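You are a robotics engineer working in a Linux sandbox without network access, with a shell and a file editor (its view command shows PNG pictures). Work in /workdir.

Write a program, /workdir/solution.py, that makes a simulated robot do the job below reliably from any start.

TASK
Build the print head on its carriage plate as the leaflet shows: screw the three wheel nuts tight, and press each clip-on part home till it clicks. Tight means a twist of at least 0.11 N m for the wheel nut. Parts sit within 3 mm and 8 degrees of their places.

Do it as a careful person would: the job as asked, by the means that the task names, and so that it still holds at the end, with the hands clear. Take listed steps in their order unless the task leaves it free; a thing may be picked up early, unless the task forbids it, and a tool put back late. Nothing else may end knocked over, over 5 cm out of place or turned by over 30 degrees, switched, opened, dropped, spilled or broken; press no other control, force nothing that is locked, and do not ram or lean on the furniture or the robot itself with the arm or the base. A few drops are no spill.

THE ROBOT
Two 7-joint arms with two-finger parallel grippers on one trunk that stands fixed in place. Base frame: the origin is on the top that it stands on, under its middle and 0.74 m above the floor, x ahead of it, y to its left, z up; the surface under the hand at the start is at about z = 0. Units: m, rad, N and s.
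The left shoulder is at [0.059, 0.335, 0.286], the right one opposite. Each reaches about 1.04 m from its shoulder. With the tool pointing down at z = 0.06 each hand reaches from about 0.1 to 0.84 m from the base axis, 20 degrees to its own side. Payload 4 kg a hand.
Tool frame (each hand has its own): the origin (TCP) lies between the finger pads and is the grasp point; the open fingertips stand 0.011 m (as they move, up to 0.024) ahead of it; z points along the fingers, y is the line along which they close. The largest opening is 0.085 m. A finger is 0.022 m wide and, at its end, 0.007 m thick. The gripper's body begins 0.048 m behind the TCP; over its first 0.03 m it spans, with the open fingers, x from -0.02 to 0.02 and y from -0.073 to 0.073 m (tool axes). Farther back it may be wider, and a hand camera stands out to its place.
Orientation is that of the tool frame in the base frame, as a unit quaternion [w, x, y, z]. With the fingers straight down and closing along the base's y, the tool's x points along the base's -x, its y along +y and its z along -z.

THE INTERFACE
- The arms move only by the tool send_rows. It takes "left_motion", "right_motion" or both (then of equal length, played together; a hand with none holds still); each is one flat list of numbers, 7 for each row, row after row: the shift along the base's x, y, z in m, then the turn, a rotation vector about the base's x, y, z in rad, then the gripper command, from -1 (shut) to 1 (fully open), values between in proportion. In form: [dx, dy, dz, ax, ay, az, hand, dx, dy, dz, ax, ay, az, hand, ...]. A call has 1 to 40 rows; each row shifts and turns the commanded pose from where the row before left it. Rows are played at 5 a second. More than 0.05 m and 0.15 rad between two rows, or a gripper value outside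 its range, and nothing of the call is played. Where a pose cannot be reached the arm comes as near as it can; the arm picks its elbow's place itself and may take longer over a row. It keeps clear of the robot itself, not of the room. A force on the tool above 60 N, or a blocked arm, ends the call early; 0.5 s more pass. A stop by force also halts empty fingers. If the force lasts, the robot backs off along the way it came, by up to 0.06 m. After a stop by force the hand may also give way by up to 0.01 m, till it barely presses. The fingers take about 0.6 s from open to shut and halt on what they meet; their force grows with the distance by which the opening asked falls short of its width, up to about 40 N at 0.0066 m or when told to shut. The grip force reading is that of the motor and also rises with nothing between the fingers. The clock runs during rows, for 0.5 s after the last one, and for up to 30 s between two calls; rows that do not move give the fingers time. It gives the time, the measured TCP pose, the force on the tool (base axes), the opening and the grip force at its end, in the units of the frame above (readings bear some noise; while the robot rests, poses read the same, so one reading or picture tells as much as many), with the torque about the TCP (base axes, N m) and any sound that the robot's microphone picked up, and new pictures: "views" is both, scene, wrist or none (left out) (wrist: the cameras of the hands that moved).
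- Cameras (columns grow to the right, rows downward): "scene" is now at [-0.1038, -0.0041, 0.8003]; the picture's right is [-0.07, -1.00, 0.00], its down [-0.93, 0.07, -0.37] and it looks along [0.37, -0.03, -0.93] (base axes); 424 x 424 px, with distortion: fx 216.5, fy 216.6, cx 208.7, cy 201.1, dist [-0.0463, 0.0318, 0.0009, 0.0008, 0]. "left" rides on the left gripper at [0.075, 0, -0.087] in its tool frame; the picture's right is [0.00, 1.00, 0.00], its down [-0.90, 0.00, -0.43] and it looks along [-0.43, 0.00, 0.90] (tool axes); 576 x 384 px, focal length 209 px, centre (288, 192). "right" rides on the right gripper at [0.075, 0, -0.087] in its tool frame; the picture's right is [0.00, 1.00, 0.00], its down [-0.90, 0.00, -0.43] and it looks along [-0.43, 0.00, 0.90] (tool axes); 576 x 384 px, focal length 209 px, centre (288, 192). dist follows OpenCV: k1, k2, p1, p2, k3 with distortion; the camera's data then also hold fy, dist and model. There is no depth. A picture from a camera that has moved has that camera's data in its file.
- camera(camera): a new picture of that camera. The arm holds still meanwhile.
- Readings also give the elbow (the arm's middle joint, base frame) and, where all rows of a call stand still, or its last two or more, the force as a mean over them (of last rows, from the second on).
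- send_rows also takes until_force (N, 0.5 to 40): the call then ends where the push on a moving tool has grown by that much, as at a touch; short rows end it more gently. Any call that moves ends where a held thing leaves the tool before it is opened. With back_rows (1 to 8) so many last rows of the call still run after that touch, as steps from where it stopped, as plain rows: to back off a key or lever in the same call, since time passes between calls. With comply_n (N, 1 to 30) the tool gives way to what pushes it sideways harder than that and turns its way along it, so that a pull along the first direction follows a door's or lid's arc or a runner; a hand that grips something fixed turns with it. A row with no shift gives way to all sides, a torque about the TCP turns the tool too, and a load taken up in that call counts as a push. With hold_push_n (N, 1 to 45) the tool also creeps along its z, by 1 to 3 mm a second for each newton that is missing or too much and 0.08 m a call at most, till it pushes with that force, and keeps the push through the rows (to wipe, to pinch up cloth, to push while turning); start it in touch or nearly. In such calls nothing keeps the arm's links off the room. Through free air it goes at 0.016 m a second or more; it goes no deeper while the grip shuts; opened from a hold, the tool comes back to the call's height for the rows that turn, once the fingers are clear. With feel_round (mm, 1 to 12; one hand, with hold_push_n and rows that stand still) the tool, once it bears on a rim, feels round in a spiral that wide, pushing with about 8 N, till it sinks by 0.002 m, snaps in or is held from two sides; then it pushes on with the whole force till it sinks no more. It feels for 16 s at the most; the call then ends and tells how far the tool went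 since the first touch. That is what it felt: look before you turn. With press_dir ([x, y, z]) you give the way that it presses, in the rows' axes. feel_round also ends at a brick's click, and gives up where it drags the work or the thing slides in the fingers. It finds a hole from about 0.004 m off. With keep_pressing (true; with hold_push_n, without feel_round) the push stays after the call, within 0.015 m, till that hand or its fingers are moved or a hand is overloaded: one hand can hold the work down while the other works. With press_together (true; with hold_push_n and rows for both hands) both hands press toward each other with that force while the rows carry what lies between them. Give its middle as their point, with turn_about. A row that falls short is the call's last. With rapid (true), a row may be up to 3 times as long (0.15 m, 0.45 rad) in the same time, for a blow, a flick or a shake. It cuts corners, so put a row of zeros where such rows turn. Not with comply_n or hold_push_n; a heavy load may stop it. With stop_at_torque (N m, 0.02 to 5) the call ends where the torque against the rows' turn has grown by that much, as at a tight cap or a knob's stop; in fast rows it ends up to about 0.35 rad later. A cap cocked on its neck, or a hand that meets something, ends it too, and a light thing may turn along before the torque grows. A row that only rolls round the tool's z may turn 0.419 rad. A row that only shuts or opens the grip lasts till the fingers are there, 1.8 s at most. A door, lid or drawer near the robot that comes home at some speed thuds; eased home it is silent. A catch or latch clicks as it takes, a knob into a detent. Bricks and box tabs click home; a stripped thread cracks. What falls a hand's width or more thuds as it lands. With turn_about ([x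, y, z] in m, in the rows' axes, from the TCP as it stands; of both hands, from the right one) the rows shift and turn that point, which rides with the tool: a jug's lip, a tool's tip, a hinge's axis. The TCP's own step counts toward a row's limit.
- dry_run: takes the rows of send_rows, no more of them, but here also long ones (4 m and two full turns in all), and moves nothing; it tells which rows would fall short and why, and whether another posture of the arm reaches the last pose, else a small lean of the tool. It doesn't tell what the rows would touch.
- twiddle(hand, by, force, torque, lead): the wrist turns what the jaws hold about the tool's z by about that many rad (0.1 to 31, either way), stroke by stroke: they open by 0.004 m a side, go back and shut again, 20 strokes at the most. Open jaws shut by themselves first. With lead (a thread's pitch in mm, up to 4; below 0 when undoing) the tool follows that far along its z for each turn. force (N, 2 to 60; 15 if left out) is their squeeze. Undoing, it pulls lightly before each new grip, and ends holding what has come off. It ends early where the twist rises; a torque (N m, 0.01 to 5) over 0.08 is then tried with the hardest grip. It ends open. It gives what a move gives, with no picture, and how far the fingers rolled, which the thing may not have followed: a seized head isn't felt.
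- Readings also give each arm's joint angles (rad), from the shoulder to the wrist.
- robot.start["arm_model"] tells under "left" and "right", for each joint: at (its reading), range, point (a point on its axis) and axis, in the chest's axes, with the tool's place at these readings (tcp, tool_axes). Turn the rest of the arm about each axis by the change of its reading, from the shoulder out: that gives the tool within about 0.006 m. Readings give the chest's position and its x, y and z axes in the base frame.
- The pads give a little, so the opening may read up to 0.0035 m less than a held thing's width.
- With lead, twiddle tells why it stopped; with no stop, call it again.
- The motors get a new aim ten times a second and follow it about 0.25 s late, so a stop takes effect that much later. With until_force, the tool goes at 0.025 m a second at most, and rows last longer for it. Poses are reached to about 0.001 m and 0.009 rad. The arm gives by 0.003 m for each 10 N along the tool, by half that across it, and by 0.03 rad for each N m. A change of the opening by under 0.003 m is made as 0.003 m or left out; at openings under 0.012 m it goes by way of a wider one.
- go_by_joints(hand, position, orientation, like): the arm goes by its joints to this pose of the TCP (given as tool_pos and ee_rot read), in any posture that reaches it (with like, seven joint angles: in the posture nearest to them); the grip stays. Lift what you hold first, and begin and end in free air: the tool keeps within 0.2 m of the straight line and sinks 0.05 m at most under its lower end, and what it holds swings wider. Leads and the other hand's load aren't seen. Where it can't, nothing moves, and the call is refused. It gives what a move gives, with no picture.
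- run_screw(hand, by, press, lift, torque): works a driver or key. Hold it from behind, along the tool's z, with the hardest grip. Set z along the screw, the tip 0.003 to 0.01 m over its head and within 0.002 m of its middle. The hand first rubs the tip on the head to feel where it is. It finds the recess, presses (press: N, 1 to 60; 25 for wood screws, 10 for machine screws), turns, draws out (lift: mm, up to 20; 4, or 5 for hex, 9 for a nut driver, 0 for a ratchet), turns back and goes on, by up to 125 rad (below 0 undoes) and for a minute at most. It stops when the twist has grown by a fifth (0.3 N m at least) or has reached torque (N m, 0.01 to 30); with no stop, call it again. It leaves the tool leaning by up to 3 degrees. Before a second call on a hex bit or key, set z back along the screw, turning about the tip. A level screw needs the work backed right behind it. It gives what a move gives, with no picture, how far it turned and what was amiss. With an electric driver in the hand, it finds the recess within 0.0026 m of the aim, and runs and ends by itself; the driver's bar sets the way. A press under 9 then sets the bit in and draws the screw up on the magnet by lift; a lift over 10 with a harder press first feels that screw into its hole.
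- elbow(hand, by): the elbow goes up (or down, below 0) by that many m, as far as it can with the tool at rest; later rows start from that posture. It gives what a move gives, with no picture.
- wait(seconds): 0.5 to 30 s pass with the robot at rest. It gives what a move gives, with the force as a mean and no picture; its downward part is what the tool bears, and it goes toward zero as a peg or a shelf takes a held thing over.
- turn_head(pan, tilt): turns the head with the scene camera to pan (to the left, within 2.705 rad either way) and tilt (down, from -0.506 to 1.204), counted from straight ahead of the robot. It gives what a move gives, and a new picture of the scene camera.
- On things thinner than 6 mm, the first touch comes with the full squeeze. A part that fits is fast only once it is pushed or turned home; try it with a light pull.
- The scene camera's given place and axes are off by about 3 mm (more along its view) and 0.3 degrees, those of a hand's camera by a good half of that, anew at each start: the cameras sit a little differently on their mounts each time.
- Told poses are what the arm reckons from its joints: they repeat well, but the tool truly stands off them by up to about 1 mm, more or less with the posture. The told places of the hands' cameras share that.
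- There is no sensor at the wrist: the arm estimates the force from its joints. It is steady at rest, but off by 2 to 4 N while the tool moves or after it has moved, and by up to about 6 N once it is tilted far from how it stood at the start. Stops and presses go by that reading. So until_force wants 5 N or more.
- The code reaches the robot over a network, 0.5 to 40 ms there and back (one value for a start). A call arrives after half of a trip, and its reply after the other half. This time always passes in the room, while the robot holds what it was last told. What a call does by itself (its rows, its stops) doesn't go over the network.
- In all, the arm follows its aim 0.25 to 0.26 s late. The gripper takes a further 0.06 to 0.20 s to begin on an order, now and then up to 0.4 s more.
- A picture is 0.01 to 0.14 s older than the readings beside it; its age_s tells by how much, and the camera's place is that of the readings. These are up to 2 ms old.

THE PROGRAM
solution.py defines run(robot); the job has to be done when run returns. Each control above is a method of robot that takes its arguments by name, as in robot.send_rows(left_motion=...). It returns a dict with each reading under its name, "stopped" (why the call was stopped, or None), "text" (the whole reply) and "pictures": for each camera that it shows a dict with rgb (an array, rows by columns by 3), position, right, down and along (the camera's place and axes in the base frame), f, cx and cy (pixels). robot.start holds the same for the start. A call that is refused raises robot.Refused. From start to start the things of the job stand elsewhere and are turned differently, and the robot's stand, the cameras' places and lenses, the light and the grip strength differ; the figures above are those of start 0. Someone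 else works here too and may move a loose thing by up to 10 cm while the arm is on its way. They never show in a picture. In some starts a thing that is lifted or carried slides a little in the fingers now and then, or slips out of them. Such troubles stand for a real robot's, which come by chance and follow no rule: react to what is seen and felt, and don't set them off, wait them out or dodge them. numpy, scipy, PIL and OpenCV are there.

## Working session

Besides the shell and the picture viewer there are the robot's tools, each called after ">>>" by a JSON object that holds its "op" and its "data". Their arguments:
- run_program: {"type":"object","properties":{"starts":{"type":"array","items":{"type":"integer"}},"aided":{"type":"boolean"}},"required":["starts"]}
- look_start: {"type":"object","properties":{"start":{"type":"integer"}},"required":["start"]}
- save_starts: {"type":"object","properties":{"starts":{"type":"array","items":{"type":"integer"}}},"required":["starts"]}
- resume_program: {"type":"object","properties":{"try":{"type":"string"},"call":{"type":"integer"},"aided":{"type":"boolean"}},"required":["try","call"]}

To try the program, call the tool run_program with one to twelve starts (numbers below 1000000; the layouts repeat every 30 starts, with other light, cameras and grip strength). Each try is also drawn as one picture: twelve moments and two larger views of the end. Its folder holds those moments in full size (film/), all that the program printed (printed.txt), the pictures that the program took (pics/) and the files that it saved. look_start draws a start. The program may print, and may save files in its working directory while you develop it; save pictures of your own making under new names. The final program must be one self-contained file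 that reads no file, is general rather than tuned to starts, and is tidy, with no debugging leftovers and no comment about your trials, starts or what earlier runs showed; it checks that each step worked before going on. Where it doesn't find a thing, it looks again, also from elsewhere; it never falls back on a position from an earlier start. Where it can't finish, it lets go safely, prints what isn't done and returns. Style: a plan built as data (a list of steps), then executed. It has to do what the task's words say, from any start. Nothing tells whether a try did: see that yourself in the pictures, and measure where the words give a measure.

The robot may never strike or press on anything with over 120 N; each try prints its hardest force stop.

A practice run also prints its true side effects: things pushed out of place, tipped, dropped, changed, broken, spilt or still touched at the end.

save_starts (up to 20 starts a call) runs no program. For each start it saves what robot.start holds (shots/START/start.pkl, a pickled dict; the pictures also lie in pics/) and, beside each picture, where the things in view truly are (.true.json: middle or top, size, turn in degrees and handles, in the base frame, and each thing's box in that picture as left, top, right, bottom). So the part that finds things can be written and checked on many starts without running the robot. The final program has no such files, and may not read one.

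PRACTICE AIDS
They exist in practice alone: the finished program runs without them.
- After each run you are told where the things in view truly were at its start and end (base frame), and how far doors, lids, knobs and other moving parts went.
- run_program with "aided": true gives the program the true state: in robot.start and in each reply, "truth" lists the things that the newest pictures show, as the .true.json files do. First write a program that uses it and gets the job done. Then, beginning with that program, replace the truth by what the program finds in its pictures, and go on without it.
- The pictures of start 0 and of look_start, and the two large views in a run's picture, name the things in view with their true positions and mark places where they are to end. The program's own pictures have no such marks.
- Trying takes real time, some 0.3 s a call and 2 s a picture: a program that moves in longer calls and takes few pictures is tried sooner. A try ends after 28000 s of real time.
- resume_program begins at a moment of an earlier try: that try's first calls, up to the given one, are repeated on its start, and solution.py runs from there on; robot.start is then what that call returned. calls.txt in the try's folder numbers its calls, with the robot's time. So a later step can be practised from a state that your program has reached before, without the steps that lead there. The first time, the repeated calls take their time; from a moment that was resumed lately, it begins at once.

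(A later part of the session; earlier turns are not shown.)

```bash
cd /workdir; cat src/e_arm.py src/f_grasp.py; cat dev/off.py; cat mk.sh
```

```text
# ---------------------------------------------------------------- the arms

DOWN = pose(rotation=np.diag([-1.0, 1.0, -1.0]))
WIDEST = 0.085
HEADROOM = 0.072        # hands and what they hold travel this high, over everything on the board
GIVE = 0.3 * MM         # how far the arm yields along the tool for each newton


def pointing_down(x, y, z, yaw):
    """The tool upright; its camera stands on the side that the yaw points away from."""
    return shift(x, y, z) @ spin(z=yaw) @ DOWN


class Chain:
    """Kinematics of one arm, kept to postures with the elbow straight up."""

    def __init__(self, model, chest):
        self.rest = np.array(model["at"])
        self.points, self.axes = np.array(model["point"]) + chest, unit(np.array(model["axis"]))
        self.low, self.high = np.array(model["range"]).T
        self.tool = pose(np.array(model["tcp"]) + chest, Rotation.from_matrix(np.array(model["tool_axes"]).T).as_matrix())
        self.shoulder = self.points[1]
        self.wrist_length = (self.tool[:3, 3] - self.points[5]) @ self.tool[:3, 2]

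    def forward(self, joints):
        """The tool's pose, and a point and the direction of each joint's axis."""
        rotation, offset, points, axes = np.eye(3), np.zeros(3), [], []
        for point, axis, step in zip(self.points, self.axes, turn(self.axes * (joints - self.rest)[:, None])):
            points.append(rotation @ point + offset)
            axes.append(rotation @ axis)
            rotation, offset = rotation @ step, offset + rotation @ (point - step @ point)
        return pose(offset, rotation) @ self.tool, np.array(points), np.array(axes)

    def bearing(self, tool):
        wrist = tool[:3, 3] - self.wrist_length * tool[:3, 2] - self.shoulder
        return np.arctan2(wrist[1], wrist[0])

    def _settle(self, tool, joints):
        for _ in range(25):
            reached, points, axes = self.forward(joints)
            miss = np.r_[tool[:3, 3] - reached[:3, 3], 0.3 * turn_of(tool @ inverse(reached)), -0.3 * joints[2]]
            if np.abs(miss).max() < 5e-4:
                return wrap(joints)
            slopes = np.vstack([np.cross(axes, reached[:3, 3] - points).T, 0.3 * axes.T, 0.3 * np.eye(7)[2]])
            step = np.linalg.solve(slopes.T @ slopes + 1e-4 * np.eye(7), slopes.T @ miss)
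            joints = joints + step / max(1, np.abs(step).max() / 0.6)
        return None

    def solve(self, tool, margin=0.04):
        """Joint angles for a pose of the tool, or None."""
        joints = np.array([self.bearing(tool) * self.axes[0, 2], 0.6, 0, 1.8, 0, 0.8, 0])
        reached = self.forward(joints)[0]
        axes = reached[:3, :3].T @ tool[:3, :3]
        joints[6] = np.arctan2(axes[1, 0] - axes[0, 1], axes[0, 0] + axes[1, 1]) * np.sign(self.axes[6] @ self.tool[:3, 2])
        joints = self._settle(tool, joints)
        if joints is not None and abs(joints[4]) > np.pi / 2:
            joints = wrap(joints * [1, 1, 1, 1, 1, -1, 1] + np.pi * np.array([0, 0, 0, 0, 1, 0, 1]))
        if joints is None or (joints < self.low + margin).any() or (joints > self.high - margin).any():
            return None
        return joints


class Arm:
    """One arm with its gripper and camera."""

    def __init__(self, robot, side):
        self.robot, self.side, self.reply = robot, side, robot.start
        models, chest = robot.start["arm_model"], np.array(robot.start["chest position"])
        self.chain = Chain(models[side], chest)
        self.sign = np.sign(self.chain.shoulder[1])
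        self.feet = [pose((chest + point) * (1 - UP)) for point in (*(model["point"][0] for model in models.values()), 0)]
        self.park = pointing_down(0.37, 0.42 * self.sign, 0.18, np.pi)
        self.aim, self.asked, self.clicks = self.tool, WIDEST, 0
        self.load = np.zeros((0, 3))    # the corners of what it holds, in the tool's frame
        self.trim = np.eye(4)           # how its camera sits on the mount
        self.middles = [0.0]            # the y at which its camera has seen the middle between the pads
        self.board = None               # the board's frame, as this arm reckons it
        self.table_colour = None

    def reading(self, name):
        return np.array(self.reply[f"{self.side}_{name}"])

    @property
    def tool(self):
        w, x, y, z = self.reading("ee_rot")
        return pose(self.reading("tool_pos"), Rotation.from_quat([x, y, z, w]).as_matrix())

    @property
    def opening(self):
        return float(self.reading("grip_width"))

    def is_at(self, goal, distance=3 * MM, angle=0.05):
        miss = twist_between(goal, self.tool)
        return norm(miss[:3]) < distance and norm(miss[3:]) < angle

    def call(self, control, **arguments):
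        self.reply = getattr(self.robot, control)(**arguments)
        self.aim = self.tool
        self.clicks += self.reply["text"].count("snap")
        return self.reply["stopped"]

    def send(self, steps, **options):
        rows = np.c_[steps, np.full(len(steps), 2 * self.asked / WIDEST - 1)]
        return self.call("send_rows", **{f"{self.side}_motion": rows.ravel().tolist()}, **options)

    def look(self):
        return View(self.robot.camera(camera=self.side)["pictures"][self.side], self)

    def follow(self, path, opening=None, pace=0.04, **options):
        """Sends the tool through the poses; tells why it stopped early, or None.

        Rows count from the commanded pose, about which the readings scatter; `aim` keeps track of it.
        """
        self.asked = self.asked if opening is None else min(opening, WIDEST)
        steps = []
        for start, end in zip([self.aim, *path], path):
            step = np.r_[end[:3, 3] - start[:3, 3], turn_of(end @ inverse(start))]
            count = max(1, int(np.ceil(max(norm(step[:3]) / pace, norm(step[3:]) / 0.145))))
            steps += [step / count] * count
        for first in range(0, len(steps), 40):
            stopped = self.send(steps[first:first + 40], **options)
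            if stopped:
                return stopped
        if self.is_at(path[-1], 2.5 * MM, 0.03):
            self.aim = twisted(path[-1], 0.2 * twist_between(path[-1], self.tool))
        elif norm(self.reading("ft_force")) > 8:
            self.aim = path[-1]
        return None

    def grip(self, opening):
        self.follow([self.aim], opening)

    def push(self, depth, force):
        """Goes down by the depth at most, or till it pushes with the force; then takes the load off."""
        guard = {"until_force": force} if force <= 40 else {}
        if not self.follow([shift(z=-depth - GIVE * force) @ self.aim], pace=3 * MM, **guard):
            self.follow([shift(z=self.tool[2, 3] - self.aim[2, 3]) @ self.aim], pace=6 * MM)

    def lower(self, goal):
        """Comes down to the goal, ready to stop at a touch; tells whether it got there."""
        for force in (8, 10):
            if not self.follow([goal], pace=5 * MM, until_force=force) or self.is_at(goal):
                break
        return self.is_at(goal)

    def feel_round(self, force):
        self.send(np.zeros((16, 6)), hold_push_n=force, feel_round=3)

    def freed(self, tool):
        """The pose, raised and drawn back till the hand and its load are clear of the board and the leaflet."""
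        corners = apply(tool, np.vstack([hand_solid(0, True).corners, hand_solid(85).corners, self.load]))
        move = UP * max(0, HEADROOM - corners[:, 2].min())
        if self.board is not None:
            move = move - self.board[:3, 1] * max(0, behind_leaflet(self.board, corners + move).max() + 0.012)
        return pose(move) @ tool

    def route(self, start, goal):
        """Poses from start to goal on a straight line, turning as the joints would."""
        first, last = self.reading("joint angles"), self.chain.solve(goal)
        if last is None:
            return [goal]
        count = np.ceil(max(1, norm(goal[:3, 3] - start[:3, 3]) / 0.035, np.abs(last - first).max() / 0.1))
        path = []
        for share in np.arange(1, count) / count:
            swung = self.chain.forward(first + share * (last - first))[0]
            step = pose(start[:3, 3] + share * (goal[:3, 3] - start[:3, 3]), swung[:3, :3])
            out = (step[:3, 3] - self.chain.wrist_length * step[:3, 2] - self.chain.shoulder)[:2]
            step[:2, 3] += unit(out) * max(0, min(0.29, norm(out) + 0.6 * min(share, 1 - share)) - norm(out))
            step[:3, :3] = turn((self.chain.bearing(step) - self.chain.bearing(swung)) * UP) @ step[:3, :3]
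            path.append(self.freed(step))
        return path + [goal]

    def rise(self):
        top = shift(z=self.freed(self.aim)[2, 3] - self.aim[2, 3]) @ self.aim
        return self.follow([top], pace=0.02) if top[2, 3] > self.aim[2, 3] + 3 * MM else None

    def travel(self, goal, opening=None):
        """Goes straight up, across and, if the goal is low, straight down to it."""
        above = self.freed(goal)
        return self.rise() or self.follow([*self.route(self.aim, above), above, goal], opening)

    def swing_home(self):
        """Goes to its parking place by the joints, which also sets the elbow straight up."""
        x, y, z, w = Rotation.from_matrix(self.park[:3, :3]).as_quat().tolist()
        try:
            self.call("go_by_joints", hand=self.side, position=self.park[:3, 3].tolist(), orientation=[w, x, y, z],
                      like=self.chain.solve(self.park).tolist())
        except self.robot.Refused:
            self.travel(self.park)

    def go_home(self):
        if not self.is_at(self.park, 0.02, 0.2):
            self.travel(self.park)
        if abs(self.reading("joint angles")[2]) > 0.5:
            self.swing_home()


# ---------------------------------------------------------------- choosing how to take a part

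SIDES = [sign * axis for axis in np.eye(3) for sign in (1, -1)]
FIXTURES = np.vstack([BOARD.cloud[BOARD.cloud[:, 2] > -3.5 * MM], PLATE.cloud])
ROBOT_SKIN = MM * np.vstack([circle(58 if z < 180 else 85, z) for z in range(0, 400, 12)])
LEANS = np.radians(np.arange(-60, 61, 7.5))
# Ways to vary a grip, with their costs: along the pads, deeper, and by how much wider the fingers come down.
VARIANTS = sorted(((slide / 7) ** 2 + cost + (wider < 12), MM * slide, MM * deeper, MM * wider)
                  for slide in (0, 4, -4, 7.5, -7.5, 11, -11) for wider in (12, 6)
                  for deeper, cost in ((0, 0), (3, 0.6), (-1.2, 0.5), (-2.5, 1.5)))


def side_up(frame):
    return int(np.argmax(np.dot(SIDES, frame[2, :3])))


def stands(kind, up):
    """Whether the part stays lying with that side up."""
    corners = kind.shape.corners - kind.shape.cloud.mean(0)
    heights = corners @ up
    feet = corners[heights < heights.min() + 1.2 * MM]
    return not kind.turns or all((feet @ side).max() > -0.15 * heights.min() for side in SIDES if side @ up == 0)


@lru_cache(maxsize=None)
def turns_to_upright(kind):
    """For each side that may be up, how many quarter turns about its handles set the part upright."""
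    axes = [handle.axis for handle in kind.handles] + [SIDES[2]] * (kind.turns in (0, 4))
    counts = np.array([0 if up[2] > 0 or up[2] and kind.two_sided else 9 for up in SIDES])
    for _, start, end in product(range(3), range(6), range(6)):
        if any(abs(axis @ np.cross(SIDES[start], SIDES[end])) > 0.5 for axis in axes) and (
                counts[end] == 0 or stands(kind, SIDES[end])):
            counts[start] = min(counts[start], counts[end] + 1)
    return counts


@dataclass
class Grasp:
    arm: Arm
    part: Part
    handle: Handle
    tool: np.ndarray
    hold: np.ndarray            # the part's frame in the tool's
    opening: float
    lying: np.ndarray           # how it will lie when it is set down; None if it goes straight to its seat
    cost: float

    @property
    def direct(self):
        return self.lying is None


class Surroundings:
    """What a hand has to keep clear of."""

    def __init__(self, board, arms, parts):
        self.board, self.arms = board, arms
        self.cloud = np.vstack([apply(board, FIXTURES), *(apply(part.frame, part.kind.shape.cloud) for part in parts),
                                *(apply(foot, ROBOT_SKIN) for foot in arms[0].feet)])

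    def room(self, tool, openings):
        """The least gap around the hand at these openings. Heights are known best, so the ground counts as farther."""
        local = apply(inverse(tool), self.cloud)
        local = local[(np.abs(local[:, :2]) < 0.11).all(1) & (local[:, 2] < 0.04)]
        gaps = []
        for opening in openings:
            hand = hand_solid(round(opening / MM), True)
            corners = apply(tool, hand.corners)
            gaps += [hand.gaps(local).min(initial=1), (corners[:, 2] - ground(self.board, corners)).min() * 3,
                     -behind_leaflet(self.board, corners).max() - 2 * MM,
                     0.56 - np.abs(apply(inverse(self.board), corners)[:, 0]).max()]
        return min(gaps)

    def strain(self, arm, tool):
        """How awkward the pose is for the arm; infinite if it is out of reach or too near the rest of the robot."""
        joints = arm.chain.solve(tool)
        if joints is None:
            return np.inf
        _, points, _ = arm.chain.forward(joints)
        limb = np.vstack([np.linspace(points[3], points[5], 8), np.linspace(points[5], tool[:3, 3], 4)[1:3]])[:, :2]
        other, = (other for other in self.arms if other is not arm)
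        posts = [(arm.feet[-1][:2, 3], 0.105), (other.chain.shoulder[:2], 0.15), (other.park[:2, 3], 0.18)]
        gap = min(norm(limb - post).min() - keep for post, keep in posts)
        if gap < 0:
            return np.inf
        return 60 * max(0, 0.04 - gap) + 6 * max(0, 0.35 - joints[5]) + 6 * max(0, abs(joints[6]) - 2.7)


def roll_of(arm, tool):
    """About how far the arm's last joint is turned from its middle."""
    across = tool[:3, 1]
    return wrap(np.arctan2(across[1], across[0]) + np.pi / 2 - arm.chain.bearing(tool))


def fall_of(kind, lying, hold, opening):
    """From how high a held part has to be let go, lying like that, for the hand to keep off the ground."""
    hand = apply(lying @ inverse(hold), hand_solid(round(opening / MM), True).corners)
    return max(0, apply(lying, kind.shape.corners)[:, 2].min() + MM - hand[:, 2].min())


# A way to bring the fingers round a part: the frame that the part has once they are shut, the tool with its
# TCP at the handle, and how the part will lie when it is set down (None if it goes straight to its seat).
Approach = namedtuple("Approach", "cost handle frame tool lying")


def equivalents(part):
    count = part.kind.turns or 24
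    return [part.frame @ spin(z=2 * np.pi * k / count) for k in range(count)]


def direct_approaches(part):
    handle = part.kind.handles[0]
    if part.frame[2, 2] > np.cos(np.radians(2.5)):
        for frame, across in product(equivalents(part), (handle.axis, -handle.axis)):
            yield Approach(0, handle, frame, frame @ pose(handle.point, np.c_[np.cross(UP, across), across, -UP]), None)


def other_approaches(part, board):
    """Those that only move the part, or turn it a quarter turn nearer to upright. The fingers may come a little
    askew and square it up as they shut."""
    kind, counts = part.kind, turns_to_upright(part.kind)
    askew = (0, 0.28, -0.28) if kind.turns else (0,)
    for frame, (index, handle), side, yaw in product(equivalents(part), enumerate(kind.handles), (1, -1), askew):
        frame = turned_about(frame, apply(frame, handle.point), turn(yaw * UP))
        across = side * frame[:3, :3] @ handle.axis
        twice = side < 0 and kind.turns != 1 and not handle.axis[2]
        if twice or abs(across[2]) > (0.4 if kind.turns or frame[2, 2] > 0.7 else 0.135):
            continue
        ahead = unit(across[2] * across - UP)
        tool = pose(apply(frame, handle.point), np.c_[np.cross(across, ahead), across, ahead])
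        for quarters in (0, 1, -1):
            turned = pose(rotation=turn(quarters * np.pi / 2 * across)) @ frame
            left = counts[side_up(turned)]
            if quarters == 0 or left < counts[side_up(frame)] and (left == 0 or stands(kind, SIDES[side_up(turned)])):
                lying = laid_level(kind.shape, turned, board)
                for lean in LEANS[np.abs(LEANS + quarters * np.pi / 2) < 1.05]:
                    yield Approach(12 * left + index + 2 * abs(lean) + 10 * abs(yaw), handle, frame, tool @ spin(y=lean), lying)


def cheapest_grasp(part, approaches, seat, around, failures, limit):
    """The cheapest grasp from these approaches that is clear of everything and costs less than the limit, or None."""
    shape, options, best = part.kind.shape, [], None
    for arm in around.arms:
        present, idle = roll_of(arm, arm.aim), arm.is_at(arm.park, 0.02, 0.2)
        for approach in approaches:
            tool, roll = approach.tool, roll_of(arm, approach.tool)
            seated = 0 if seat is None else roll_of(arm, seat @ inverse(approach.frame) @ tool)
            cost = approach.cost + 0.25 * (abs(roll - seated) + abs(roll - present)) + 0.3 * abs(seated)
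            cost += 10 * max(0, -arm.sign * tool[1, 3]) + 0.7 * idle
            cost += sum(3 for other, failed in failures if other is arm and norm(failed[:3, 3] - tool[:3, 3]) < 0.04
                        and np.trace(failed[:3, :3].T @ tool[:3, :3]) > 2.88)
            options.append((cost, arm, approach))

    for cost, arm, (_, handle, frame, tool, lying) in sorted(options, key=lambda option: option[0]):
        middle = tool @ shift(z=handle.depth - fingertip(handle.width))
        for stop in [middle, arm.freed(middle)] + ([] if seat is None else [seat @ inverse(frame) @ middle]):
            cost += around.strain(arm, stop) if cost < limit else 0
        for extra, slide, deeper, wider in VARIANTS:
            if cost + extra >= limit:
                break
            tool, openings = middle @ shift(x=slide, z=deeper), (handle.width + wider, handle.width + 2 * MM)
            hold = inverse(tool) @ frame
            fall = 0 if lying is None else fall_of(part.kind, lying, hold, handle.width)
            if fall > 7 * MM or abs(slide) > 8 * MM and not part.kind.turns or any(
                    hand_solid(round(opening / MM), True).gaps(apply(inverse(tool) @ there, shape.cloud)).min() < 0.3 * MM
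                    for opening, there in zip(openings, (part.frame, frame))):
                continue
            room = around.room(tool, openings)
            total = cost + extra + max(0, 4 - room / MM) + 0.4 * fall / MM
            if room > MM and total < limit and (seat is None or around.room(seat @ inverse(hold), openings) > 0.5 * MM):
                best, limit = Grasp(arm, part, handle, tool, hold, openings[0], lying, total), total
    return best


def best_grasp(part, seat, around, failures, detour):
    """The best way to take the part straight to the seat or, at the extra cost of a detour, to set it down where
    it lies better; None if there is neither."""
    direct = None if seat is None else cheapest_grasp(part, list(direct_approaches(part)), seat, around, failures, np.inf)
    if direct and direct.cost <= detour:
        return direct
    others = [approach._replace(cost=approach.cost + detour) for approach in other_approaches(part, around.board)]
    return cheapest_grasp(part, others, None, around, failures, direct.cost if direct else np.inf) or direct


def landing(grasp, around):
    """The tool's pose for setting the held part down on a free spot of the board, or None."""
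    arm, kind, options = grasp.arm, grasp.part.kind, []
    spots = apply(around.board, [(x, y, 0) for x in np.arange(-0.3, 0.31, 0.02) for y in np.arange(-0.06, 0.13, 0.02)])
    low = around.cloud[around.cloud[:, 2] < 0.06][::2, :2]
    free = np.array([norm(low - spot[:2]).min() for spot in spots]) - kind.shape.radius
    costs = 150 * np.maximum(0, 0.04 - free) + 20 * np.abs(norm(spots[:, :2] - arm.chain.shoulder[:2]) - 0.39)
    costs += 10 * np.maximum(0, 0.1 - arm.sign * spots[:, 1])
    lying = grasp.tool @ grasp.hold if grasp.direct else grasp.lying
    fall = fall_of(kind, lying, grasp.hold, grasp.handle.width)
    for index, yaw in product(np.argsort(costs)[:10], np.radians(range(0, 360, 20))):
        frame = pose(spots[index], turn(yaw * UP) @ lying[:3, :3]) @ pose(-kind.shape.middle)
        tool = shift(z=fall) @ laid_level(kind.shape, frame, around.board) @ inverse(grasp.hold)
        options.append((costs[index] + 0.4 * abs(roll_of(arm, tool) - roll_of(arm, arm.aim)), tool))
    best, least = None, np.inf
    for cost, tool in sorted(options, key=lambda option: option[0]):
        if cost < least and around.room(shift(z=3 * MM) @ tool, [grasp.opening]) > 4 * MM:
            cost += around.strain(arm, tool) + around.strain(arm, arm.freed(tool))
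            best, least = (tool, cost) if cost < least else (best, least)
    return best


def viewpoints(arm, frame, point, distance, around):
    """Poses from which the arm's camera sees the point aslant, from as many of the frame's sides as it can."""
    axis = frame[:3, np.abs(frame[2, :3]).argmin()]
    tangent, found = unit(np.cross(UP, point - arm.chain.shoulder)), []
    for yaw in np.arctan2(axis[1], axis[0]) + np.pi / 2 * np.arange(4):
        for lean, aside in product((0, 0.3, -0.3, 0.6, 0.8), (0, 0.4, -0.4)):
            tool = arm.freed(pose(point, turn(lean * tangent) @ turn((yaw + aside) * UP)) @ DOWN @ shift(x=0.025, z=-distance))
            if around.strain(arm, tool) < 2 and around.room(tool, [WIDEST]) > 0.01:
                found.append(tool)
                break
    found.sort(key=lambda tool: roll_of(arm, tool))
    return found if roll_of(arm, arm.aim) < 0 else found[::-1]
import glob,pickle,time,sys,os
for f in sorted(glob.glob('/workdir/src/*.py')): exec(open(f).read())
np.set_printoptions(precision=2,suppress=True,linewidth=170)
class FakeArm(Arm):
    def __init__(s,side): s.side=side; s.trim=np.eye(4); s.feet=[shift(0.06,0.33),shift(0.06,-0.33)]
ARMS={s:FakeArm(s) for s in('left','right')}
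def LV(f,arms=ARMS):
    d=pickle.load(open(f,'rb')); a=arms[d['side']]; a.reply=d['reply']; v=View(d['reply']['pictures'][d['side']],a); v.d=d; v.truth=d['reply'].get('truth',[]); return v
def show(T): return np.r_[T[:3,3]/MM,np.degrees(turn_of(T))]
def overlay(v,items,c=None,r=None,n=420,occ=(),dots=True):
    sh,T=items[0]
    c=apply(T,sh.middle) if c is None else c; r=r or sh.radius*1.15; u=v.project(c); h=r/apply(inverse(v.camera),c)[2]*v.focal*1.1
    sc=n/(2*h); A=np.array([[sc,0,n/2-u[0]*sc],[0,sc,n/2-u[1]*sc]])
    im=cv2.warpAffine(v.rgb,A,(n,n),flags=cv2.INTER_CUBIC)[:,:,::-1].copy()
    for k,(sh,T) in enumerate(items if dots else []):
        for p in v.project(apply(T,sh.points[v.outline(sh,T,list(occ)+items[:k]+items[k+1:])[0]]))@A[:,:2].T+A[:,2]: cv2.circle(im,(int(p[0]*16),int(p[1]*16)),16,(255,0,255),-1,cv2.LINE_AA,4)
    return im
def sheet(ims,cols,out='v.png'):
    ims=list(ims)
    while len(ims)%cols: ims.append(np.zeros_like(ims[0]))
    cv2.imwrite(out,np.vstack([np.hstack(ims[i:i+cols]) for i in range(0,len(ims),cols)]))
import json
NAMES={'spacer':'wheel spacer','wheel':'carriage wheel','nut':'wheel nut','saddle':'hot end saddle','hot end':'hot end','clamp':'hot end clamp','shroud':'fan shroud','fan':'hot end fan','guard':'fan guard','blower':'part blower','probe':'bed probe','belt grip':'belt grip'}
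ALL=[SPACER,WHEEL,NUT,SADDLE,HOT_END,CLAMP,SHROUD,FAN,GUARD,BLOWER,PROBE,BELT_GRIP]
BYNAME={NAMES[k.name]:k for k in ALL}
S12=[0,3,7,10,14,15,17,19,23,27,28,29]
def tpose(kind,t): return pose(t['centre'])@spin(z=np.radians(t['yaw']))@pose(-kind.shape.middle)
def survey(s,pat='*_s[0-9].pkl'): return [LV(f) for f in sorted(glob.glob(f'/workdir/runs/012_start{s}/'+pat))]
def truths(V):
    T=[]
    for v in V:
        for t in v.truth:
            if not any(u['name']==t['name'] and norm(np.array(t['centre'])-u['centre'])<0.003 for u in T): T.append(t)
    return T
def load(s,pat='*.pkl'):
    V=survey(s,pat)
    for side,a in ARMS.items():
        a.trim=np.eye(4); a.table_colour=table_colour([v for v in V if v.arm is a][:5])
    class J: pass
    js=[]
    for f in glob.glob(f'/workdir/shots/{s%30}/pics/*.true.json'): j=J(); j.truth=json.load(open(f))['things']; js.append(j)
    T=truths(V+js)
    if not any(t['name']=='carriage plate' for t in T): T.append(dict(name='carriage plate',centre=[0,0,0]))
    return V,T
def loadrun(R):
    fs=sorted(glob.glob(R+'/*.pkl')); V=[LV(f) for f in fs]
    for v,f in zip(V,fs): v.tag=os.path.basename(f)[4:-4]
    P={}
    for side,a in ARMS.items():
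        a.trim=np.eye(4); a.table_colour=table_colour([v for v in V if v.arm is a][:4])
        W=[v for v in V if v.arm is a and v.tag=='plate']; P[side]=calibrate(W,shift(0.318,0.005,PLATE_TOP)@spin(z=-np.pi/2))
    return V,P
KEY={k.name.replace(' ',''):k for k in ALL}
#!/bin/bash
cd /workdir; cat src/*.py "$@" > solution.py && python3 -c "import ast;ast.parse(open('solution.py').read())"
```

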